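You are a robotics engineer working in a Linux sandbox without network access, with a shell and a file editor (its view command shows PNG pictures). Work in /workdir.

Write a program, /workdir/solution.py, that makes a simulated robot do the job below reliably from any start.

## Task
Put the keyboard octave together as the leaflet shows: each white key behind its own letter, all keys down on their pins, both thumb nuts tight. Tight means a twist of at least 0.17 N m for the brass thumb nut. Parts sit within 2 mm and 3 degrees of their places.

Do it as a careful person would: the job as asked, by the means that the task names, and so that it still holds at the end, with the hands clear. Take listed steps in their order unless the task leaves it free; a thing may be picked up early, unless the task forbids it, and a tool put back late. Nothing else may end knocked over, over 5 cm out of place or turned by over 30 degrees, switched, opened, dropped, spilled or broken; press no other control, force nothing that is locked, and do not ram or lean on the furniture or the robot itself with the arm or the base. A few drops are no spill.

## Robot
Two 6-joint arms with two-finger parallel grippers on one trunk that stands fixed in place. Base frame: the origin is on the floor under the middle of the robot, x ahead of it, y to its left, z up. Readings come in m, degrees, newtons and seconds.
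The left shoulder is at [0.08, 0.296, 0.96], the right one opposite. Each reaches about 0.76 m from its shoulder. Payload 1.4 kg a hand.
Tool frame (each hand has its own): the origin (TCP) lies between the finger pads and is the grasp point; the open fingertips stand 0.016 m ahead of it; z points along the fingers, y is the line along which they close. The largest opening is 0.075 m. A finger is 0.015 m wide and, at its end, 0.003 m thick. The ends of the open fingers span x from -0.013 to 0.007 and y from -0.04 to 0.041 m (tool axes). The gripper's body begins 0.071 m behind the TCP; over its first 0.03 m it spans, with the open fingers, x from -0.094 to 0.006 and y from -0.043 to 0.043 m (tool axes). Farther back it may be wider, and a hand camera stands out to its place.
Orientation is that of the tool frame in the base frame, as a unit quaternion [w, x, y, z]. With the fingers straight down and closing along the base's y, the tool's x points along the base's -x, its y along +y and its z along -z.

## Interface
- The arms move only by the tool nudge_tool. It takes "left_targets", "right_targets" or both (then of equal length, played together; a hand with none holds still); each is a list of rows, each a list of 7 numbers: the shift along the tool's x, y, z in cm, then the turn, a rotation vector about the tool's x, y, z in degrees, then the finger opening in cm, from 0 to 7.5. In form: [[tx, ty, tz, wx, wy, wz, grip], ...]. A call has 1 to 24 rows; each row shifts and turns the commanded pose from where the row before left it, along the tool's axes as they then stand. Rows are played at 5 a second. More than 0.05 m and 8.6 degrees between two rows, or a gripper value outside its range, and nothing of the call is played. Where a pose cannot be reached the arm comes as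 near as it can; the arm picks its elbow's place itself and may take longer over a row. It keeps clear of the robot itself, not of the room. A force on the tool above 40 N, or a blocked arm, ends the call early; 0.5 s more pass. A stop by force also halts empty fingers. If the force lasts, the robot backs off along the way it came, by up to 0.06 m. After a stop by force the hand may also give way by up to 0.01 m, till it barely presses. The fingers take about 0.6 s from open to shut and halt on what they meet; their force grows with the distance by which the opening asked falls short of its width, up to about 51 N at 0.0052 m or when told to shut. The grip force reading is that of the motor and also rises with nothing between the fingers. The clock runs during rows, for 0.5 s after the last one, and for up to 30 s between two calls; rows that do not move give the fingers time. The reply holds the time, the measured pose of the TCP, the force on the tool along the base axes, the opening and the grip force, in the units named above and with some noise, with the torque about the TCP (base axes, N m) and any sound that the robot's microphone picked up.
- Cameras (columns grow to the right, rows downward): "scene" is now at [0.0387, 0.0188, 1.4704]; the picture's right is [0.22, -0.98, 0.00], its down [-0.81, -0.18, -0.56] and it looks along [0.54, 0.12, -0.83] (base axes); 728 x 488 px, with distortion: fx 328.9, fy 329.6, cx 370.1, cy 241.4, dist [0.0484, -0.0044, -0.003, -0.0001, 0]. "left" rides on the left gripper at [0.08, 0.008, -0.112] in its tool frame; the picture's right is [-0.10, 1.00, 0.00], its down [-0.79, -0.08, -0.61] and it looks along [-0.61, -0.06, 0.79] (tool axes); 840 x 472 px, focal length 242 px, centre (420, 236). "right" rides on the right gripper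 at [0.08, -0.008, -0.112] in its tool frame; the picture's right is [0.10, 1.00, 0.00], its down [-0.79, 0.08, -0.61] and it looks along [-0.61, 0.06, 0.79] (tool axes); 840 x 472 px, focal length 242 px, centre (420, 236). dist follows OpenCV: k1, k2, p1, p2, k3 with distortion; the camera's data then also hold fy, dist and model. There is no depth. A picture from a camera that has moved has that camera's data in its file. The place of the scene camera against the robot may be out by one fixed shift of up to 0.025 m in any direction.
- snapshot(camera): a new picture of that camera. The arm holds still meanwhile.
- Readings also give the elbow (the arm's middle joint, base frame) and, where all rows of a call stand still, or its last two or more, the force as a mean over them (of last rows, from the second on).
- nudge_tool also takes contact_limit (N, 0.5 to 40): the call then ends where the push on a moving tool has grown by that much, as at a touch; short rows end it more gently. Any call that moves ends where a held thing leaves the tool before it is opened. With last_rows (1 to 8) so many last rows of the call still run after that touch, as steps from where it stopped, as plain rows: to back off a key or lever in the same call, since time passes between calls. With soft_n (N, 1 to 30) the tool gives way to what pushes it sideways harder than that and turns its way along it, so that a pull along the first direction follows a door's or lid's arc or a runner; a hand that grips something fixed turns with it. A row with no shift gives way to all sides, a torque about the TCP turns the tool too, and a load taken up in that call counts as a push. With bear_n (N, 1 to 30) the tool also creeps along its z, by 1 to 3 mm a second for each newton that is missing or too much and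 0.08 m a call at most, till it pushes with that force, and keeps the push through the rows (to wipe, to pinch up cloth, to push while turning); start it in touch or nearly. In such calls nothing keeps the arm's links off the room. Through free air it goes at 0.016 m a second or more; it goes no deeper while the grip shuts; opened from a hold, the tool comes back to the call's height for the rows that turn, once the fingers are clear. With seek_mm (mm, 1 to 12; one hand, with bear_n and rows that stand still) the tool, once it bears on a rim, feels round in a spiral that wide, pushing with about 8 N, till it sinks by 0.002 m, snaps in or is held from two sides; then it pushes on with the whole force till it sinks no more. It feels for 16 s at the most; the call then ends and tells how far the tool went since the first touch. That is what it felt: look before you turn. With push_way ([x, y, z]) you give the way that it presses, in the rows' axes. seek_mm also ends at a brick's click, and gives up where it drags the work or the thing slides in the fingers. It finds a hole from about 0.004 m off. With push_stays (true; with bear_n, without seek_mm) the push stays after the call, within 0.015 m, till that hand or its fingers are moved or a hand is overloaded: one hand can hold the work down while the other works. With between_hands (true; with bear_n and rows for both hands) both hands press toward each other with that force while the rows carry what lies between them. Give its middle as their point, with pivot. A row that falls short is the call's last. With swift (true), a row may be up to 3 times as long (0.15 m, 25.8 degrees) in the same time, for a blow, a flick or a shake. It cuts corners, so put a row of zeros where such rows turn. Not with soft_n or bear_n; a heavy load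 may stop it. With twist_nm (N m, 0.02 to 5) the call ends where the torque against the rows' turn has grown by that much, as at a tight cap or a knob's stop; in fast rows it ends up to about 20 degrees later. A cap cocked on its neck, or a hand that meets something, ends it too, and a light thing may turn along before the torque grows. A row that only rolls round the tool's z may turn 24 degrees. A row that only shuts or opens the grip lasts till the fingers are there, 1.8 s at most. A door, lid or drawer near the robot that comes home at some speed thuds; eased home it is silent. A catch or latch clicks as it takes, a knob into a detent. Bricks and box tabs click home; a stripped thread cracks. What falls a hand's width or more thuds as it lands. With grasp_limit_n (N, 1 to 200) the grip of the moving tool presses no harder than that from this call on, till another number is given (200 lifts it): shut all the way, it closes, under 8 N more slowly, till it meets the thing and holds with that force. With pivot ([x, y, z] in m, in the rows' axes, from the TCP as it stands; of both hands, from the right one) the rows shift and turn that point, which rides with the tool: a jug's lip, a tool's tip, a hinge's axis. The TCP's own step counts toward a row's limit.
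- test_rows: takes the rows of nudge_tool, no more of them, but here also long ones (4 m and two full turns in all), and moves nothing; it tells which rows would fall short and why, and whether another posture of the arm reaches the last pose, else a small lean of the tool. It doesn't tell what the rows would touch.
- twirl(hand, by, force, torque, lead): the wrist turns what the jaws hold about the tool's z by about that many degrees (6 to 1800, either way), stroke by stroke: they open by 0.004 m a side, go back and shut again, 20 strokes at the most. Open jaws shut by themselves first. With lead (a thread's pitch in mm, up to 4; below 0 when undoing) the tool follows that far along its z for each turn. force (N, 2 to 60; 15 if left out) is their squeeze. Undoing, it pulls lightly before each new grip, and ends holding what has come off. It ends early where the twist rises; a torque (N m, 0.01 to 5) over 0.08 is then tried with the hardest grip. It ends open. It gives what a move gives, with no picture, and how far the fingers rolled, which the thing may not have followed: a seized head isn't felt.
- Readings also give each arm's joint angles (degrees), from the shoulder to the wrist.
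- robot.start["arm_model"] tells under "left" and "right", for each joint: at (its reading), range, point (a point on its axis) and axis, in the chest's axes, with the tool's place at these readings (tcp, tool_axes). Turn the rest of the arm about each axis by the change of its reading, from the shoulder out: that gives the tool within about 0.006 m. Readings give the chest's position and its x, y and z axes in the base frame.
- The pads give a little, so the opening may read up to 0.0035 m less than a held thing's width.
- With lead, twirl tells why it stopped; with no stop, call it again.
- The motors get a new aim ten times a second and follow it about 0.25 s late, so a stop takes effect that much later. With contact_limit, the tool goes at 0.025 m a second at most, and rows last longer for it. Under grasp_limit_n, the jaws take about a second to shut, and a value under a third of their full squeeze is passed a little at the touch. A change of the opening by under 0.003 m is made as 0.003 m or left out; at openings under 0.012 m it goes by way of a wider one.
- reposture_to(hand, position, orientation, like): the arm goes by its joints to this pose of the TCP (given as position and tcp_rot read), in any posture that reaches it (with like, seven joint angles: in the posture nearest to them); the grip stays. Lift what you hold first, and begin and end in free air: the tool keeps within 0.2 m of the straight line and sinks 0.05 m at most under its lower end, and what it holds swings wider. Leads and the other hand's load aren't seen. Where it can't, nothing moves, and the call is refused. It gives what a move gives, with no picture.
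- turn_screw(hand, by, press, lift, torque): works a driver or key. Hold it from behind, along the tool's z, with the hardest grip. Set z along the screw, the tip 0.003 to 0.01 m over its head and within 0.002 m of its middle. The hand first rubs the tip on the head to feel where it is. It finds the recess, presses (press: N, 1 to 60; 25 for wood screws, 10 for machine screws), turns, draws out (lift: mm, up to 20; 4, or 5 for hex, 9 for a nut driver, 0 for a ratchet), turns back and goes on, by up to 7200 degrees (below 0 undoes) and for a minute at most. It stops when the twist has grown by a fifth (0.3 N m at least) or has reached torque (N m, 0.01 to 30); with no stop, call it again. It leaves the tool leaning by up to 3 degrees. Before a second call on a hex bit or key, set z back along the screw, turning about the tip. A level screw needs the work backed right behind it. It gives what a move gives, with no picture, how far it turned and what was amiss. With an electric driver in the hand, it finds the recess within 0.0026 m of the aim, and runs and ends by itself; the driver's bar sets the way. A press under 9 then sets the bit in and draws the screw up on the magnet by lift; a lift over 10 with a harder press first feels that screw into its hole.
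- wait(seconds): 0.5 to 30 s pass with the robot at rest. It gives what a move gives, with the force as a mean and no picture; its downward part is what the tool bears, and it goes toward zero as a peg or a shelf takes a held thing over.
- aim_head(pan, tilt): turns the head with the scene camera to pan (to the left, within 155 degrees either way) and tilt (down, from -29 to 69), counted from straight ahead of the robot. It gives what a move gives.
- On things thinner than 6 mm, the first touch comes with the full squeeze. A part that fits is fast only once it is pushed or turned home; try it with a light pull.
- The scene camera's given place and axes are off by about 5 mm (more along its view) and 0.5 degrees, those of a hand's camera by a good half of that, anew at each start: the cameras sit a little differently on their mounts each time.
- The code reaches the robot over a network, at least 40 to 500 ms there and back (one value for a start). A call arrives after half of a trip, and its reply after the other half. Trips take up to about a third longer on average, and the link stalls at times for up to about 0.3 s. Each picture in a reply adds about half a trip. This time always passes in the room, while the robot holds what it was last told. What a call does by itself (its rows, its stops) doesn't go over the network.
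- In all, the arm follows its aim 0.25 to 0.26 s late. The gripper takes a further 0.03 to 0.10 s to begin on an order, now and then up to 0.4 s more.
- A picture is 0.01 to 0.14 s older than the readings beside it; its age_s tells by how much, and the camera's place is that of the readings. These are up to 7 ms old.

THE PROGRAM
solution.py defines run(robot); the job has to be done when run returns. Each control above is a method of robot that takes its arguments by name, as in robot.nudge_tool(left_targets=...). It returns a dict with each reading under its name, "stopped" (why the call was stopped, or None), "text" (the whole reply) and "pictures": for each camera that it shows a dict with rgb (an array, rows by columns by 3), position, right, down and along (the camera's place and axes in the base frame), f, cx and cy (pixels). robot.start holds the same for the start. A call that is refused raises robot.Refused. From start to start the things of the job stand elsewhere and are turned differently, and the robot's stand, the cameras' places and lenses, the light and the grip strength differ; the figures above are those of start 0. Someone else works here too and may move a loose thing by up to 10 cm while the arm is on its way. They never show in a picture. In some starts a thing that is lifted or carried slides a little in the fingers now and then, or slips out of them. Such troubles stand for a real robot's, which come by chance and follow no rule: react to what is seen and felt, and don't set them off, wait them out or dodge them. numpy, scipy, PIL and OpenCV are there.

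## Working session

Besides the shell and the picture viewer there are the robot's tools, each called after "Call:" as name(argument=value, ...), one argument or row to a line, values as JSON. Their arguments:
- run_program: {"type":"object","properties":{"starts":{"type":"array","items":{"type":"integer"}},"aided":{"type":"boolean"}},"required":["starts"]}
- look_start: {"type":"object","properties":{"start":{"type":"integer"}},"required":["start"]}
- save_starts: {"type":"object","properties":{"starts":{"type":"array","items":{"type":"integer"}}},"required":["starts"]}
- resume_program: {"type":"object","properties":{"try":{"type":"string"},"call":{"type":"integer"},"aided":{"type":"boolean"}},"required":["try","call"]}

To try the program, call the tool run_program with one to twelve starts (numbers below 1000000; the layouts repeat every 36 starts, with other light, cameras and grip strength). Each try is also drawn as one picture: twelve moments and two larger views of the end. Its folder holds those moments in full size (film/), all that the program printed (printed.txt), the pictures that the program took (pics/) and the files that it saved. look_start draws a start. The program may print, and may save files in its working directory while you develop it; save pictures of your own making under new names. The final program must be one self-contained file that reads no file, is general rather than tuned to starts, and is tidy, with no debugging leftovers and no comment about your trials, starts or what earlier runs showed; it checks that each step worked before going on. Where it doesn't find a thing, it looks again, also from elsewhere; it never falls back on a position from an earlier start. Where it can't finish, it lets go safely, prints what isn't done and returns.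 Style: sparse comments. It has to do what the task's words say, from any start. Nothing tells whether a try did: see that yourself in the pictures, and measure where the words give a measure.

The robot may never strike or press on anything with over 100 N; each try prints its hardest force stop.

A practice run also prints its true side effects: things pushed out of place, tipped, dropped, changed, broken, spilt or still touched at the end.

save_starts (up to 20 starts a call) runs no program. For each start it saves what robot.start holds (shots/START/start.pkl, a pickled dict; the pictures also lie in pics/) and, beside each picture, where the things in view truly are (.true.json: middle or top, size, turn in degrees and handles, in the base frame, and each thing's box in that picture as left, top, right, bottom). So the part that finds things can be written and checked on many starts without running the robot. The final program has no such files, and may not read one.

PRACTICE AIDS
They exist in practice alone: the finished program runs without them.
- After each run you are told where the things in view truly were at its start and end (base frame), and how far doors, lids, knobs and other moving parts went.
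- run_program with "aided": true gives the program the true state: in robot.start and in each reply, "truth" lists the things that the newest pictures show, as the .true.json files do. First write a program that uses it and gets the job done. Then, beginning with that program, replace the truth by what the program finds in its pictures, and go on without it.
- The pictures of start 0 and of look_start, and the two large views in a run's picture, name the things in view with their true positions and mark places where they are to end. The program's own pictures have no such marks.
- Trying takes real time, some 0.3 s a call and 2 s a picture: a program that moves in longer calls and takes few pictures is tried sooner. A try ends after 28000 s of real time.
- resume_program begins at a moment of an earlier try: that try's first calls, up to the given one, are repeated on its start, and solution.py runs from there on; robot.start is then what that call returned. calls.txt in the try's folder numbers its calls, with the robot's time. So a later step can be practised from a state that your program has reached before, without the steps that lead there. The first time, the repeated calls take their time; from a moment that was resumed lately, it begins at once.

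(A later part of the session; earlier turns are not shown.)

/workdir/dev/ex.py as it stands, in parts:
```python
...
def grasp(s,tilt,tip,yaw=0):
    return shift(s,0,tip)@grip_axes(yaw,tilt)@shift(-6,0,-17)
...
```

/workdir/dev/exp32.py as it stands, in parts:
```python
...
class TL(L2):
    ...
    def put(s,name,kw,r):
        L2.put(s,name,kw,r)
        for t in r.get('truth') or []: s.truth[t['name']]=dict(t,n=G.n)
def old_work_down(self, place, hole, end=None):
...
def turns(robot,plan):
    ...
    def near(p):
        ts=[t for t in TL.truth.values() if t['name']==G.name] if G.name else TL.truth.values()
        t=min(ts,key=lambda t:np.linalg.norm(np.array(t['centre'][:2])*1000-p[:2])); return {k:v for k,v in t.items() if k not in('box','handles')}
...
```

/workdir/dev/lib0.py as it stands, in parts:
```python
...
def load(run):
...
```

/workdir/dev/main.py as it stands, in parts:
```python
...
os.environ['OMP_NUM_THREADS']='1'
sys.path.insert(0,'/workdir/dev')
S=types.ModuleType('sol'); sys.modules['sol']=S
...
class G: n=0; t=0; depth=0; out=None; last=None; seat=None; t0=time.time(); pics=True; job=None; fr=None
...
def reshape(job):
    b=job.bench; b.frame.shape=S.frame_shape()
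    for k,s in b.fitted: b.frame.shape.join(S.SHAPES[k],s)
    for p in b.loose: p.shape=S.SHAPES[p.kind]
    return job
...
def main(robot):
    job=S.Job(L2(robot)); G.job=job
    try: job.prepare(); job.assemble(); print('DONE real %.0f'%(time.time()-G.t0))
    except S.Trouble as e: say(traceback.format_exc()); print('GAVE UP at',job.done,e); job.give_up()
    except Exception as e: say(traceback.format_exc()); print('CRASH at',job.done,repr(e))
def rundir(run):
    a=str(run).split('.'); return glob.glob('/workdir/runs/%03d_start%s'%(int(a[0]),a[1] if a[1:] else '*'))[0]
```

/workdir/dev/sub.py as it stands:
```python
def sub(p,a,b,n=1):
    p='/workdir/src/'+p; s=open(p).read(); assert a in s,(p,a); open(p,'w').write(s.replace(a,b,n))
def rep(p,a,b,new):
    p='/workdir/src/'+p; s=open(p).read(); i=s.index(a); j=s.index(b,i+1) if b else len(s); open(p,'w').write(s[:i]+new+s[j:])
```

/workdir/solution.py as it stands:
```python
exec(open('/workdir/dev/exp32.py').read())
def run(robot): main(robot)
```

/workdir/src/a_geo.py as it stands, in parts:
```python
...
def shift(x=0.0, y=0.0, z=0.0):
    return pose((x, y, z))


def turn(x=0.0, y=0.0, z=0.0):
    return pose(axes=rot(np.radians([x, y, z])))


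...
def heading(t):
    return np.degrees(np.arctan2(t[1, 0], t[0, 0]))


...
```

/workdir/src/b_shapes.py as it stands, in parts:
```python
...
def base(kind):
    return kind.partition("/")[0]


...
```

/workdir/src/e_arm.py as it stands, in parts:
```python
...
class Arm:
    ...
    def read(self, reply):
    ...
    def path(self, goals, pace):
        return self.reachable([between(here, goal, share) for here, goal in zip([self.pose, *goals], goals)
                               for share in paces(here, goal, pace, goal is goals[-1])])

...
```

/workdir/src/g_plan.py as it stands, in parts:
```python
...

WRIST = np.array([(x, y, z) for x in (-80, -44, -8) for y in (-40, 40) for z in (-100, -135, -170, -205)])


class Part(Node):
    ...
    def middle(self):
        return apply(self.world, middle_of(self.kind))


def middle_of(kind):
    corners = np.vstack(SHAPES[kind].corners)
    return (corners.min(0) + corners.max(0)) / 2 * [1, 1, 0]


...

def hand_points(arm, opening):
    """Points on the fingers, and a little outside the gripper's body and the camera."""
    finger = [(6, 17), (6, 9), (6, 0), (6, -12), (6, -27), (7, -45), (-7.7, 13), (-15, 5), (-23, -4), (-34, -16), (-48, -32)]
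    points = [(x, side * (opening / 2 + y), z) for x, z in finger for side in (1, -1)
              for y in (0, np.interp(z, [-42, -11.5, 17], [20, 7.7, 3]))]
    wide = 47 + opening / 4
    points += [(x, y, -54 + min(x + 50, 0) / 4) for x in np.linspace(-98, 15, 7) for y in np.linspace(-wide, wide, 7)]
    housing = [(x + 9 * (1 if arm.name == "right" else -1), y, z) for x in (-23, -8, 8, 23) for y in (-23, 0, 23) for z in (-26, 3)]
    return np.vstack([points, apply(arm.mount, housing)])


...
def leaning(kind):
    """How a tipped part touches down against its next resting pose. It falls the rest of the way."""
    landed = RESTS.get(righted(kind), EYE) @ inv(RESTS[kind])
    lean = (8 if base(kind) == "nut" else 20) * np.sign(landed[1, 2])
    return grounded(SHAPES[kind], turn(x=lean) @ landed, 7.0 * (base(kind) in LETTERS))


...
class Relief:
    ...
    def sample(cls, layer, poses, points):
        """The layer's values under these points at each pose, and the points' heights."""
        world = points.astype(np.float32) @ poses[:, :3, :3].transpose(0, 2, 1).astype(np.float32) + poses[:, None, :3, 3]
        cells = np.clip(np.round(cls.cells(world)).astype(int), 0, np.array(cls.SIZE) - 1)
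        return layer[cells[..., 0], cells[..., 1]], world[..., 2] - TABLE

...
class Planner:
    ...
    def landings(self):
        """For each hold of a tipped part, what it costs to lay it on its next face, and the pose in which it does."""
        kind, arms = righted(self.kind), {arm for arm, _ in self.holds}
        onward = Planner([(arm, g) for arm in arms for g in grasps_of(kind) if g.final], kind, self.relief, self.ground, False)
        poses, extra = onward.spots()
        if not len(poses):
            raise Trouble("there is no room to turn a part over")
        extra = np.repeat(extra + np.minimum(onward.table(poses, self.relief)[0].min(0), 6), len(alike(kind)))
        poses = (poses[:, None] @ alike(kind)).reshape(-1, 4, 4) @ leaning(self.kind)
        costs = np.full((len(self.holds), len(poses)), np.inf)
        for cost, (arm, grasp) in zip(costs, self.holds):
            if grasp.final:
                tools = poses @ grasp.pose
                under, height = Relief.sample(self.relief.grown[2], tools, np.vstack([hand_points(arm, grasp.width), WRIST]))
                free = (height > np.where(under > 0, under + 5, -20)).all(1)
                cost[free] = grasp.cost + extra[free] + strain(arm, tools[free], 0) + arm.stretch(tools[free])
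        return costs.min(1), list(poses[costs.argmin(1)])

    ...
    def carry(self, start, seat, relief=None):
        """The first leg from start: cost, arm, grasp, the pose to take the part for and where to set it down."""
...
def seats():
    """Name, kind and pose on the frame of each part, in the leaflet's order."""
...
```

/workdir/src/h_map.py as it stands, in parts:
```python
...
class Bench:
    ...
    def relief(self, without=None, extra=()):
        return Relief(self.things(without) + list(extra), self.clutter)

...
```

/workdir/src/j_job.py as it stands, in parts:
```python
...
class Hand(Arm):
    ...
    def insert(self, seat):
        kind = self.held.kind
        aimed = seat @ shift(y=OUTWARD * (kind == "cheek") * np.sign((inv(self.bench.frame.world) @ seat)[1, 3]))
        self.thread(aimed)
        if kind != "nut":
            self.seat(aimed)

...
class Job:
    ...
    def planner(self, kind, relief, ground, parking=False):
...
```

View /tmp/a.png

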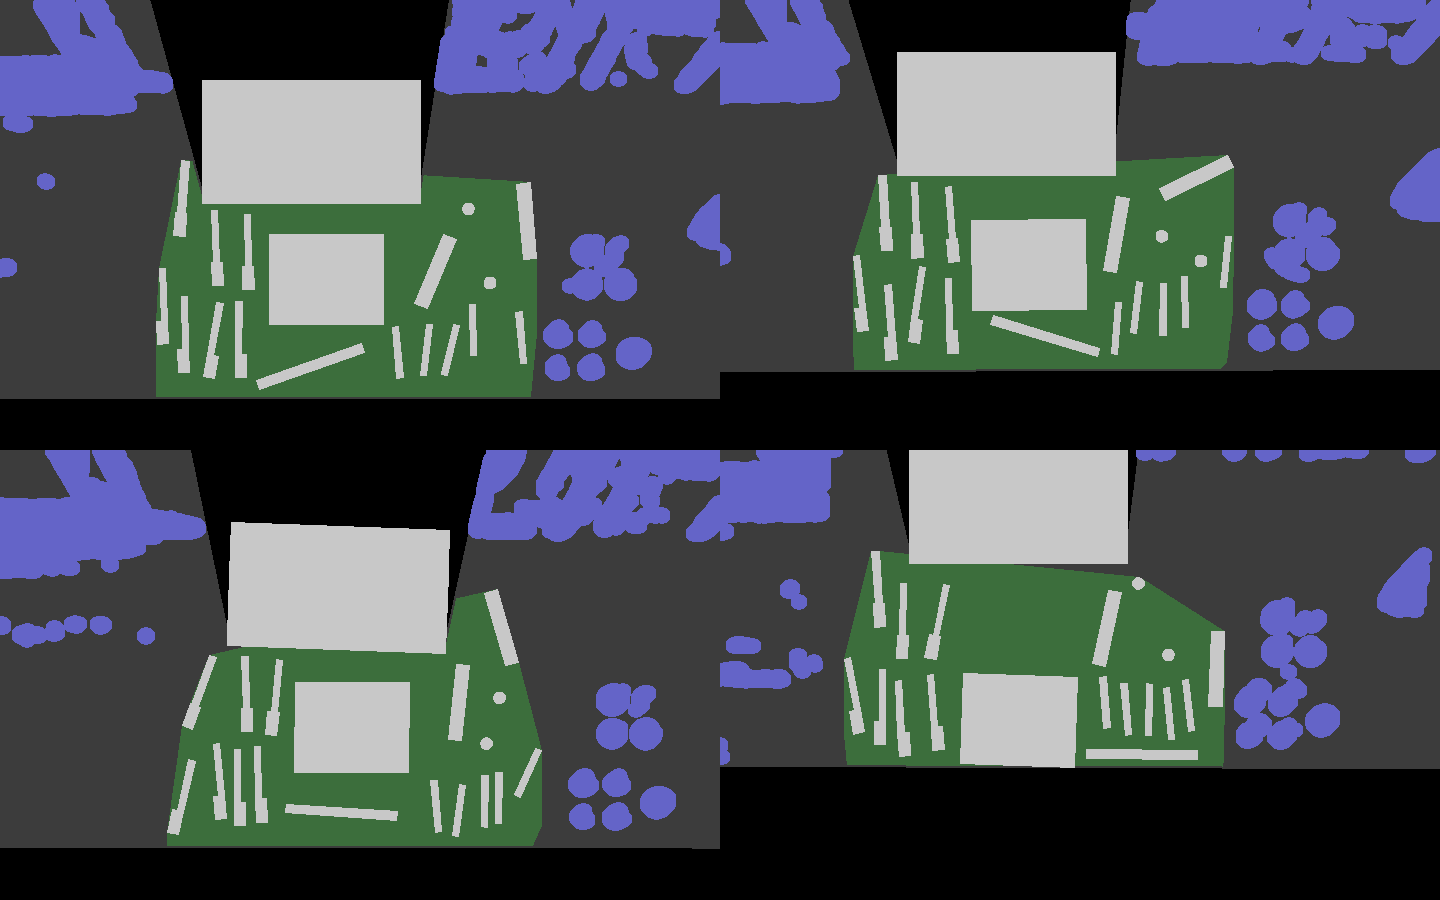

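View /workdir/shots/17/pics/000_scene.png

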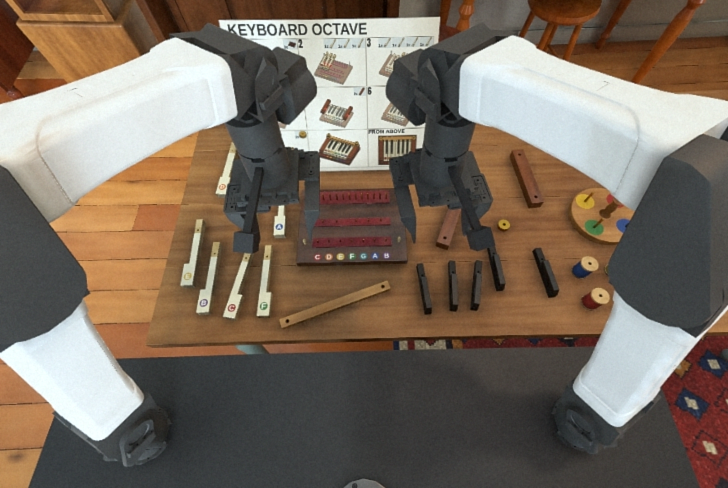

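```bash
cd /workdir; cat > /tmp/e.py <<'E'
import sys; sys.path.insert(0,'/workdir/dev')
from sub import *
sub('g_plan.py','''WRIST = np.array([(x, y, z) for x in (-80, -44, -8) for y in (-40, 40) for z in (-100, -135, -170, -205)])
''','''FLANKS = [(x, side * y, z) for x in range(-94, 7, 20) for side in (1, -1)
          for y, z in ((33, -58), (43, -71), (43, -101), (36, -130), (36, -160), (36, -190))]
''')
sub('g_plan.py','''def hand_points(arm, opening):
    """Points on the fingers, and a little outside the gripper's body and the camera."""''','''def hand_points(arm, opening, rolled=False):
    """Points on the fingers, and a little outside the gripper's body and the camera. A rolled hand shows its flanks."""''')
sub('g_plan.py','''    points += [(x, y, -54 + min(x + 50, 0) / 4) for x in np.linspace(-98, 15, 7) for y in np.linspace(-wide, wide, 7)]''',
'''    points += FLANKS if rolled else [(x, y, -54 + min(x + 50, 0) / 4) for x in np.linspace(-98, 15, 7) for y in np.linspace(-wide, wide, 7)]''')
sub('g_plan.py','''Relief.sample(self.relief.grown[2], tools, np.vstack([hand_points(arm, grasp.width), WRIST]))
                free = (height > np.where(under > 0, under + 5, -20)).all(1)''','''Relief.sample(self.relief.grown[1], tools, hand_points(arm, grasp.width, True))
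                free = (height > np.where(under > 0, under + 2, -5)).all(1)''')
sub('g_plan.py','''    lean = (8 if base(kind) == "nut" else 20) * np.sign(landed[1, 2])''','''    lean = {"nut": 8, "black": 20}.get(base(kind), LEAN) * np.sign(landed[1, 2])''')
sub('g_plan.py','''FLANKS =''','''LEAN = 30
FLANKS =''')
E
python /tmp/e.py
cat > dev/t_turn.py <<'E'
exec(open('/workdir/dev/main.py').read())
G.out=open('/dev/null','w'); S.LEAN=float(sys.argv[1])
for run in sys.argv[2:]:
    rng=np.random.default_rng(0)
    cks=sorted(glob.glob(rundir(run)+'/ck*.pkl')); job=[j for j in (pickle.load(open(c,'rb'))[0] for c in cks[:5]) if len(j.bench.todo)==17][-1]; reshape(job); b=job.bench; o=run
    for i,(_,name,_) in enumerate(S.seats()):
        ps=sorted([p for p in b.loose if p.kind==name],key=lambda p:p.middle[0])
        if not ps: continue
        p0=ps[0]
        if i in(0,1,2,3,5,7,10,12,14,15):
            k='%s/%d'%(name,rng.choice([1,2,3] if name in S.LETTERS else [1,2] if name=='nut' else [1,3])); p=S.Part(k,S.shift(*p0.middle)@S.turn(z=S.heading(p0.world)+rng.uniform(-8,8)+(name=='nut')*rng.uniform(0,360))@S.shift(*-S.middle_of(k))); t0=time.time()
            leg=job.planner(k,b.relief(p0),b.ground).carry(p.world,S.EYE)
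            o+=' | %s '%k[-4:]+('NONE' if not leg else '%.0f%s'%(leg[0],'' if leg[4][2,2]<.9 else 'v'))
        b.loose.remove(p0)
    print(o,flush=True)
E
(python dev/t_turn.py 30 31.{11..21} > /tmp/o1 2>&1 &  python dev/t_turn.py 35 31.{11..21} > /tmp/o2 2>&1; wait); cat /tmp/o1; echo; cat /tmp/o2
```

```text
31.11 | C/3 6 | D/2 2 | E/2 1 | F/3 1 | A/1 6v | ck/3 3 | ck/3 1 | ek/1 1 | il/1 1 | ut/1 5v
31.12 | C/3 1 | D/2 1 | E/2 1 | F/3 1 | A/1 1 | ck/3 1 | ck/3 1 | ek/1 1 | il/1 1 | ut/1 1
31.13 | C/3 1 | D/2 2 | E/2 1 | F/3 1 | A/1 6v | ck/3 1 | ck/3 1 | ek/1 1 | il/1 1 | ut/1 1
31.14 | C/3 2 | D/2 1 | E/2 1 | F/3 1 | A/1 1 | ck/3 1 | ck/3 1 | ek/1 1 | il/1 1 | ut/1 1
31.15 | C/3 2 | D/2 7v | E/2 1 | F/3 1 | A/1 1 | ck/3 1 | ck/3 1 | ek/1 1 | il/1 1 | ut/1 1
31.16 | C/3 6 | D/2 9v | E/2 1 | F/3 1 | A/1 1 | ck/3 1 | ck/3 1 | ek/1 4 | il/1 1 | ut/1 1
31.17 | C/3 7v | D/2 1 | E/2 1 | F/3 1 | A/1 1 | ck/3 1 | ck/3 1 | ek/1 1 | il/1 1 | ut/1 1
31.18 | C/3 5 | D/2 2 | E/2 1 | F/3 1 | A/1 1 | ck/3 2 | ck/3 1 | ek/1 1 | il/1 1 | ut/1 1
31.19 | C/3 1 | D/2 1 | E/2 1 | F/3 1 | A/1 1 | ck/3 2 | ck/3 1 | ek/1 1 | il/1 1 | ut/1 1
31.20 | C/3 6v | D/2 1 | E/2 1 | F/3 1 | A/1 1 | ck/3 2 | ck/3 1 | ek/1 1 | il/1 1 | ut/1 1
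31.21 | C/3 2 | D/2 NONE | E/2 1 | F/3 1 | A/1 1 | ck/3 2 | ck/3 1 | ek/1 1 | il/1 1 | ut/1 2

31.11 | C/3 1 | D/2 1 | E/2 1 | F/3 1 | A/1 6v | ck/3 3 | ck/3 1 | ek/1 1 | il/1 1 | ut/1 5v
31.12 | C/3 1 | D/2 1 | E/2 1 | F/3 1 | A/1 1 | ck/3 1 | ck/3 1 | ek/1 1 | il/1 1 | ut/1 1
31.13 | C/3 1 | D/2 1 | E/2 1 | F/3 1 | A/1 6v | ck/3 1 | ck/3 1 | ek/1 1 | il/1 1 | ut/1 1
31.14 | C/3 1 | D/2 1 | E/2 1 | F/3 1 | A/1 1 | ck/3 1 | ck/3 1 | ek/1 1 | il/1 1 | ut/1 1
31.15 | C/3 1 | D/2 7v | E/2 1 | F/3 1 | A/1 1 | ck/3 1 | ck/3 1 | ek/1 1 | il/1 1 | ut/1 1
31.16 | C/3 1 | D/2 8v | E/2 1 | F/3 1 | A/1 1 | ck/3 1 | ck/3 1 | ek/1 4 | il/1 1 | ut/1 1
31.17 | C/3 1 | D/2 1 | E/2 1 | F/3 1 | A/1 1 | ck/3 1 | ck/3 1 | ek/1 1 | il/1 1 | ut/1 1
31.18 | C/3 1 | D/2 1 | E/2 1 | F/3 1 | A/1 1 | ck/3 2 | ck/3 1 | ek/1 1 | il/1 1 | ut/1 1
31.19 | C/3 1 | D/2 1 | E/2 1 | F/3 1 | A/1 1 | ck/3 2 | ck/3 1 | ek/1 1 | il/1 1 | ut/1 1
31.20 | C/3 1 | D/2 1 | E/2 1 | F/3 1 | A/1 1 | ck/3 2 | ck/3 1 | ek/1 1 | il/1 1 | ut/1 1
31.21 | C/3 1 | D/2 NONE | E/2 1 | F/3 1 | A/1 1 | ck/3 2 | ck/3 1 | ek/1 1 | il/1 1 | ut/1 2
```

```bash
cd /workdir; python - <<'E'
s=open('dev/exp32.py').read()
s=s.replace("""        for t in r.get('truth') or []: s.truth[t['name']]=dict(t,n=G.n)""","""        if r.get('truth') and 'scene' in r.get('pictures',{}): TL.truth=r['truth']""")
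s=s.replace("ts=[t for t in TL.truth.values() if t['name']==G.name] if G.name else TL.truth.values()","ts=[t for t in TL.truth if t['name']==G.name] or TL.truth")
open('dev/exp32.py','w').write(s)
E
```

```text
(no output)
```

Call:
run_program(
  starts=[17,20,12,15,19,14,18],
  aided=true,
)

```text
start 17: the program ran to its end; ended at 412 s after 192 calls; force stops 0; side effects: none; picture: runs/032_start17/film.png
truly, at the start (base frame, m): red dot key middle [0.327, 0.241, 0.748], turned -100.0 degrees; orange dot key middle [0.612, 0.309, 0.748], turned -94.0 degrees; yellow dot key middle [0.396, 0.349, 0.748], turned -87.0 degrees; green dot key middle [0.33, 0.19, 0.748], turned -90.0 degrees; teal dot key middle [0.513, 0.24, 0.748], turned -88.0 degrees; blue dot key middle [0.505, 0.178, 0.748], turned -88.0 degrees; purple dot key middle [0.34, 0.306, 0.748], turned -89.0 degrees; black key middle [0.304, -0.122, 0.754], turned -86.0 degrees; black key middle [0.309, -0.18, 0.754], turned -95.0 degrees; black key middle [0.309, -0.227, 0.754], turned -104.0 degrees; black key middle [0.349, -0.272, 0.754], turned -89.0 degrees; black key middle [0.333, -0.368, 0.754], turned -85.0 degrees; cheek block middle [0.465, -0.197, 0.751], turned -112.0 degrees; cheek block middle [0.566, -0.378, 0.751], turned -84.0 degrees; stop rail middle [0.276, 0.051, 0.746], turned 109.0 degrees; brass thumb nut middle [0.443, -0.306, 0.747], turned -98.0 degrees
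truly, at the end (base frame, m): red dot key middle [0.448, 0.255, 0.748], turned -91.0 degrees; orange dot key middle [0.612, 0.309, 0.748], turned -94.0 degrees; yellow dot key middle [0.392, 0.357, 0.748], turned -86.0 degrees; green dot key middle [0.33, 0.19, 0.748], turned -90.0 degrees; teal dot key middle [0.513, 0.24, 0.748], turned -88.0 degrees; blue dot key middle [0.505, 0.178, 0.748], turned -88.0 degrees; purple dot key middle [0.34, 0.306, 0.748], turned -89.0 degrees; black key middle [0.304, -0.122, 0.754], turned -86.0 degrees; black key middle [0.309, -0.18, 0.754], turned -95.0 degrees; black key middle [0.309, -0.227, 0.754], turned -104.0 degrees; black key middle [0.348, -0.272, 0.754], turned -89.0 degrees; black key middle [0.333, -0.368, 0.754], turned -85.0 degrees; cheek block middle [0.465, -0.197, 0.751], turned -112.0 degrees; cheek block middle [0.566, -0.378, 0.751], turned -84.0 degrees; stop rail middle [0.281, 0.049, 0.746], turned 110.0 degrees; brass thumb nut middle [0.439, -0.374, 0.747], turned 9.0 degrees

start 20: the program ran to its end; ended at 459 s after 241 calls; force stops 0; side effects: none; picture: runs/032_start20/film.png
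truly, at the start (base frame, m): red dot key middle [0.393, 0.291, 0.748], turned -98.0 degrees; orange dot key middle [0.578, 0.36, 0.748], turned -87.0 degrees; yellow dot key middle [0.416, 0.413, 0.748], turned -83.0 degrees; green dot key middle [0.371, 0.226, 0.748], turned -88.0 degrees; teal dot key middle [0.563, 0.296, 0.748], turned -87.0 degrees; blue dot key middle [0.554, 0.228, 0.748], turned -88.0 degrees; purple dot key middle [0.358, 0.353, 0.748], turned -86.0 degrees; black key middle [0.345, -0.102, 0.754], turned -95.0 degrees; black key middle [0.386, -0.142, 0.754], turned -97.0 degrees; black key middle [0.382, -0.195, 0.754], turned -91.0 degrees; black key middle [0.397, -0.239, 0.754], turned -90.0 degrees; black key middle [0.476, -0.321, 0.754], turned -97.0 degrees; cheek block middle [0.533, -0.104, 0.751], turned -100.0 degrees; cheek block middle [0.644, -0.263, 0.751], turned -154.0 degrees; stop rail middle [0.33, 0.04, 0.746], turned 73.0 degrees; brass thumb nut middle [0.479, -0.272, 0.747], turned -84.0 degrees
truly, at the end (base frame, m):

start 12: the program ran to its end; ended at 459 s after 215 calls; force stops 0; side effects: none; picture: runs/032_start12/film.png
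truly, at the start (base frame, m): red dot key middle [0.33, 0.193, 0.748], turned -90.0 degrees; orange dot key middle [0.521, 0.273, 0.748], turned -110.0 degrees; yellow dot key middle [0.312, 0.31, 0.748], turned -102.0 degrees; green dot key middle [0.336, 0.151, 0.748], turned -88.0 degrees; teal dot key middle [0.517, 0.18, 0.748], turned -89.0 degrees; blue dot key middle [0.51, 0.123, 0.748], turned -96.0 degrees; purple dot key middle [0.341, 0.238, 0.748], turned -85.0 degrees; black key middle [0.294, -0.199, 0.754], turned -85.0 degrees; black key middle [0.285, -0.245, 0.754], turned -97.0 degrees; black key middle [0.304, -0.296, 0.754], turned -90.0 degrees; black key middle [0.311, -0.324, 0.754], turned -90.0 degrees; black key middle [0.361, -0.381, 0.754], turned -114.0 degrees; cheek block middle [0.649, -0.328, 0.751], turned -73.0 degrees; cheek block middle [0.501, -0.244, 0.751], turned -96.0 degrees; stop rail middle [0.282, -0.01, 0.746], turned -94.0 degrees; brass thumb nut middle [0.419, -0.299, 0.747], turned -94.0 degrees
truly, at the end (base frame, m): red dot key middle [0.33, 0.193, 0.748], turned -90.0 degrees; orange dot key middle [0.521, 0.273, 0.748], turned -110.0 degrees; yellow dot key middle [0.509, 0.253, 0.753], turned -105.0 degrees; green dot key middle [0.336, 0.151, 0.748], turned -88.0 degrees; teal dot key middle [0.515, 0.173, 0.748], turned -88.0 degrees; blue dot key middle [0.51, 0.123, 0.748], turned -96.0 degrees; purple dot key middle [0.341, 0.238, 0.748], turned -85.0 degrees; black key middle [0.294, -0.199, 0.754], turned -85.0 degrees; black key middle [0.245, -0.012, 0.754], turned 15.0 degrees; black key middle [0.304, -0.296, 0.754], turned -90.0 degrees; black key middle [0.311, -0.324, 0.754], turned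 -90.0 degrees; black key middle [0.361, -0.381, 0.754], turned -114.0 degrees; cheek block middle [0.649, -0.328, 0.751], turned -73.0 degrees; cheek block middle [0.502, -0.244, 0.751], turned -96.0 degrees; stop rail middle [0.288, 0.042, 0.746], turned 120.0 degrees; brass thumb nut middle [0.419, -0.299, 0.747], turned -94.0 degrees

start 15: the program ran to its end; ended at 683 s after 331 calls; force stops 0; side effects: none; picture: runs/032_start15/film.png
truly, at the start (base frame, m): red dot key middle [0.458, 0.301, 0.748], turned -87.0 degrees; orange dot key middle [0.715, 0.352, 0.748], turned -86.0 degrees; yellow dot key middle [0.502, 0.403, 0.748], turned -79.0 degrees; green dot key middle [0.47, 0.235, 0.748], turned -85.0 degrees; teal dot key middle [0.652, 0.302, 0.748], turned -92.0 degrees; blue dot key middle [0.651, 0.231, 0.748], turned -100.0 degrees; purple dot key middle [0.48, 0.346, 0.748], turned -90.0 degrees; black key middle [0.491, -0.104, 0.754], turned -85.0 degrees; black key middle [0.478, -0.146, 0.754], turned -85.0 degrees; black key middle [0.477, -0.192, 0.754], turned -92.0 degrees; black key middle [0.469, -0.232, 0.754], turned -85.0 degrees; black key middle [0.486, -0.27, 0.754], turned -84.0 degrees; cheek block middle [0.558, -0.327, 0.751], turned -91.0 degrees; cheek block middle [0.639, -0.107, 0.751], turned -102.0 degrees; stop rail middle [0.417, 0.038, 0.746], turned -98.0 degrees; brass thumb nut middle [0.586, -0.23, 0.747], turned -53.0 degrees
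truly, at the end (base frame, m): red dot key middle [0.457, 0.3, 0.748], turned -87.0 degrees; orange dot key middle [0.715, 0.352, 0.748], turned -86.0 degrees; yellow dot key middle [0.502, 0.403, 0.748], turned -79.0 degrees; green dot key middle [0.47, 0.235, 0.748], turned -85.0 degrees; teal dot key middle [0.624, 0.274, 0.748], turned -89.0 degrees; blue dot key middle [0.651, 0.231, 0.748], turned -100.0 degrees; purple dot key middle [0.473, 0.346, 0.748], turned -90.0 degrees; black key middle [0.491, -0.104, 0.754], turned -85.0 degrees; black key middle [0.478, -0.146, 0.754], turned -85.0 degrees; black key middle [0.477, -0.192, 0.754], turned -92.0 degrees; black key middle [0.765, 0.18, 0.754], turned 1.0 degrees; black key middle [0.485, -0.271, 0.754], turned -84.0 degrees; cheek block middle [0.597, -0.3, 0.751], turned -60.0 degrees; cheek block middle [0.639, -0.107, 0.751], turned -102.0 degrees; stop rail middle [0.389, -0.179, 0.746], turned -90.0 degrees; brass thumb nut middle [0.382, -0.333, 0.747], turned -113.0 degrees

start 19: the program ran to its end; ended at 1950 s after 1008 calls; force stops 1, the hardest at 40 N; side effects: none; picture: runs/032_start19/film.png
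truly, at the start (base frame, m): red dot key middle [0.378, 0.144, 0.748], turned -94.0 degrees; orange dot key middle [0.576, 0.194, 0.748], turned -93.0 degrees; yellow dot key middle [0.409, 0.266, 0.748], turned -88.0 degrees; green dot key middle [0.362, 0.081, 0.748], turned -90.0 degrees; teal dot key middle [0.562, 0.136, 0.748], turned -83.0 degrees; blue dot key middle [0.549, 0.071, 0.748], turned -92.0 degrees; purple dot key middle [0.394, 0.211, 0.748], turned -95.0 degrees; black key middle [0.364, -0.226, 0.754], turned -97.0 degrees; black key middle [0.388, -0.288, 0.754], turned -79.0 degrees; black key middle [0.341, -0.334, 0.754], turned -84.0 degrees; black key middle [0.354, -0.383, 0.754], turned -89.0 degrees; black key middle [0.491, -0.484, 0.754], turned -84.0 degrees; cheek block middle [0.536, -0.265, 0.751], turned -94.0 degrees; cheek block middle [0.593, -0.33, 0.751], turned -80.0 degrees; stop rail middle [0.309, -0.077, 0.746], turned -86.0 degrees; brass thumb nut middle [0.551, -0.432, 0.747], turned -83.0 degrees
truly, at the end (base frame, m): red dot key middle [0.378, 0.144, 0.748], turned -94.0 degrees; orange dot key middle [0.576, 0.194, 0.748], turned -93.0 degrees; yellow dot key middle [0.409, 0.266, 0.748], turned -88.0 degrees; green dot key middle [0.362, 0.081, 0.748], turned -90.0 degrees; teal dot key middle [0.562, 0.136, 0.748], turned -83.0 degrees; blue dot key middle [0.549, 0.071, 0.748], turned -92.0 degrees; purple dot key middle [0.394, 0.211, 0.748], turned -95.0 degrees; black key middle [0.364, -0.226, 0.754], turned -97.0 degrees; black key middle [0.388, -0.288, 0.754], turned -79.0 degrees; black key middle [0.341, -0.334, 0.754], turned -84.0 degrees; black key middle [0.354, -0.383, 0.754], turned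 -89.0 degrees; cheek block middle [0.476, 0.018, 0.772], turned -89.0 degrees; cheek block middle [0.478, -0.178, 0.772], turned -89.0 degrees; stop rail middle [0.538, -0.079, 0.788], turned -90.0 degrees; brass thumb nut middle [0.453, -0.354, 0.747], turned -63.0 degrees; key frame middle [0.463, -0.081, 0.773], turned -89.0 degrees
Looking again: the right arm stopped (stopped in row 3 (right hand): the force on the tool passed its limit at 40 N (the readings are from after the stop); the commanded pose is now the measured one).

start 14: the program ran to its end; ended at 1428 s after 684 calls; force stops 0; side effects: none; picture: runs/032_start14/film.png
truly, at the start (base frame, m): red dot key middle [0.43, 0.243, 0.748], turned -90.0 degrees; orange dot key middle [0.62, 0.303, 0.748], turned -98.0 degrees; yellow dot key middle [0.473, 0.371, 0.748], turned -88.0 degrees; green dot key middle [0.411, 0.192, 0.748], turned -87.0 degrees; blue dot key middle [0.61, 0.17, 0.748], turned -87.0 degrees; purple dot key middle [0.411, 0.311, 0.748], turned -93.0 degrees; black key middle [0.383, -0.132, 0.754], turned -60.0 degrees; black key middle [0.431, -0.186, 0.754], turned -92.0 degrees; black key middle [0.437, -0.226, 0.754], turned -98.0 degrees; black key middle [0.414, -0.266, 0.754], turned -87.0 degrees; black key middle [0.447, -0.356, 0.754], turned -71.0 degrees; cheek block middle [0.737, -0.345, 0.751], turned 32.0 degrees; cheek block middle [0.576, -0.193, 0.751], turned -55.0 degrees; stop rail middle [0.377, 0.039, 0.746], turned -110.0 degrees; brass thumb nut middle [0.521, -0.302, 0.747], turned -118.0 degrees; key frame middle [0.55, 0.02, 0.773], turned -90.0 degrees
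truly, at the end (base frame, m): red dot key middle [0.43, 0.243, 0.748], turned -90.0 degrees; orange dot key middle [0.62, 0.303, 0.748], turned -98.0 degrees; yellow dot key middle [0.473, 0.371, 0.748], turned -88.0 degrees; green dot key middle [0.411, 0.192, 0.748], turned -87.0 degrees; teal dot key middle [0.669, 0.24, 0.748], turned -90.0 degrees; blue dot key middle [0.61, 0.17, 0.748], turned -87.0 degrees; purple dot key middle [0.411, 0.311, 0.748], turned -93.0 degrees; black key middle [0.4, -0.137, 0.754], turned -90.0 degrees; black key middle [0.431, -0.186, 0.754], turned -92.0 degrees; black key middle [0.437, -0.226, 0.754], turned -98.0 degrees; black key middle [0.414, -0.266, 0.754], turned -87.0 degrees; cheek block middle [0.454, -0.075, 0.772], turned 89.0 degrees; cheek block middle [0.456, 0.12, 0.772], turned -91.0 degrees; stop rail middle [0.516, 0.022, 0.788], turned -91.0 degrees; brass thumb nut middle [0.521, -0.302, 0.747], turned -118.0 degrees; brass thumb nut middle [0.688, -0.235, 0.747], turned -97.0 degrees
Looking again: the right arm can't reach along its way.

start 18: the program ran to its end; ended at 1737 s after 859 calls; force stops 0; side effects: none; picture: runs/032_start18/film.png
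truly, at the start (base frame, m): red dot key middle [0.354, 0.336, 0.748], turned -86.0 degrees; orange dot key middle [0.562, 0.396, 0.748], turned -90.0 degrees; yellow dot key middle [0.426, 0.451, 0.748], turned -83.0 degrees; green dot key middle [0.38, 0.29, 0.748], turned -90.0 degrees; teal dot key middle [0.57, 0.345, 0.748], turned -98.0 degrees; blue dot key middle [0.551, 0.27, 0.748], turned -86.0 degrees; purple dot key middle [0.389, 0.391, 0.748], turned -94.0 degrees; black key middle [0.39, -0.037, 0.754], turned -69.0 degrees; black key middle [0.353, -0.092, 0.754], turned -101.0 degrees; black key middle [0.361, -0.131, 0.754], turned -90.0 degrees; black key middle [0.425, -0.17, 0.754], turned -101.0 degrees; black key middle [0.388, -0.263, 0.754], turned -113.0 degrees; cheek block middle [0.577, -0.048, 0.751], turned -87.0 degrees; cheek block middle [0.619, -0.194, 0.751], turned 162.0 degrees; stop rail middle [0.355, 0.147, 0.746], turned -79.0 degrees; brass thumb nut middle [0.467, -0.226, 0.747], turned -102.0 degrees
truly, at the end (base frame, m): red dot key middle [0.354, 0.336, 0.748], turned -86.0 degrees; orange dot key middle [0.562, 0.396, 0.748], turned -90.0 degrees; green dot key middle [0.38, 0.29, 0.748], turned -90.0 degrees; teal dot key middle [0.57, 0.345, 0.748], turned -98.0 degrees; blue dot key middle [0.551, 0.27, 0.748], turned -86.0 degrees; purple dot key middle [0.389, 0.391, 0.748], turned -94.0 degrees; black key middle [0.39, -0.037, 0.754], turned -69.0 degrees; black key middle [0.353, -0.092, 0.754], turned -101.0 degrees; black key middle [0.361, -0.131, 0.754], turned -90.0 degrees; black key middle [0.425, -0.17, 0.754], turned -101.0 degrees; black key middle [0.388, -0.263, 0.754], turned -113.0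 degrees; cheek block middle [0.472, 0.22, 0.772], turned -89.0 degrees; cheek block middle [0.472, 0.024, 0.772], turned 90.0 degrees; stop rail middle [0.533, 0.122, 0.788], turned -90.0 degrees; brass thumb nut middle [0.467, -0.226, 0.747], turned -102.0 degrees; brass thumb nut middle [0.531, -0.153, 0.747], turned 149.0 degrees
Looking again: the cheek block sits badly in the fingers.
Looking again: the cheek block is not between the fingers.
```

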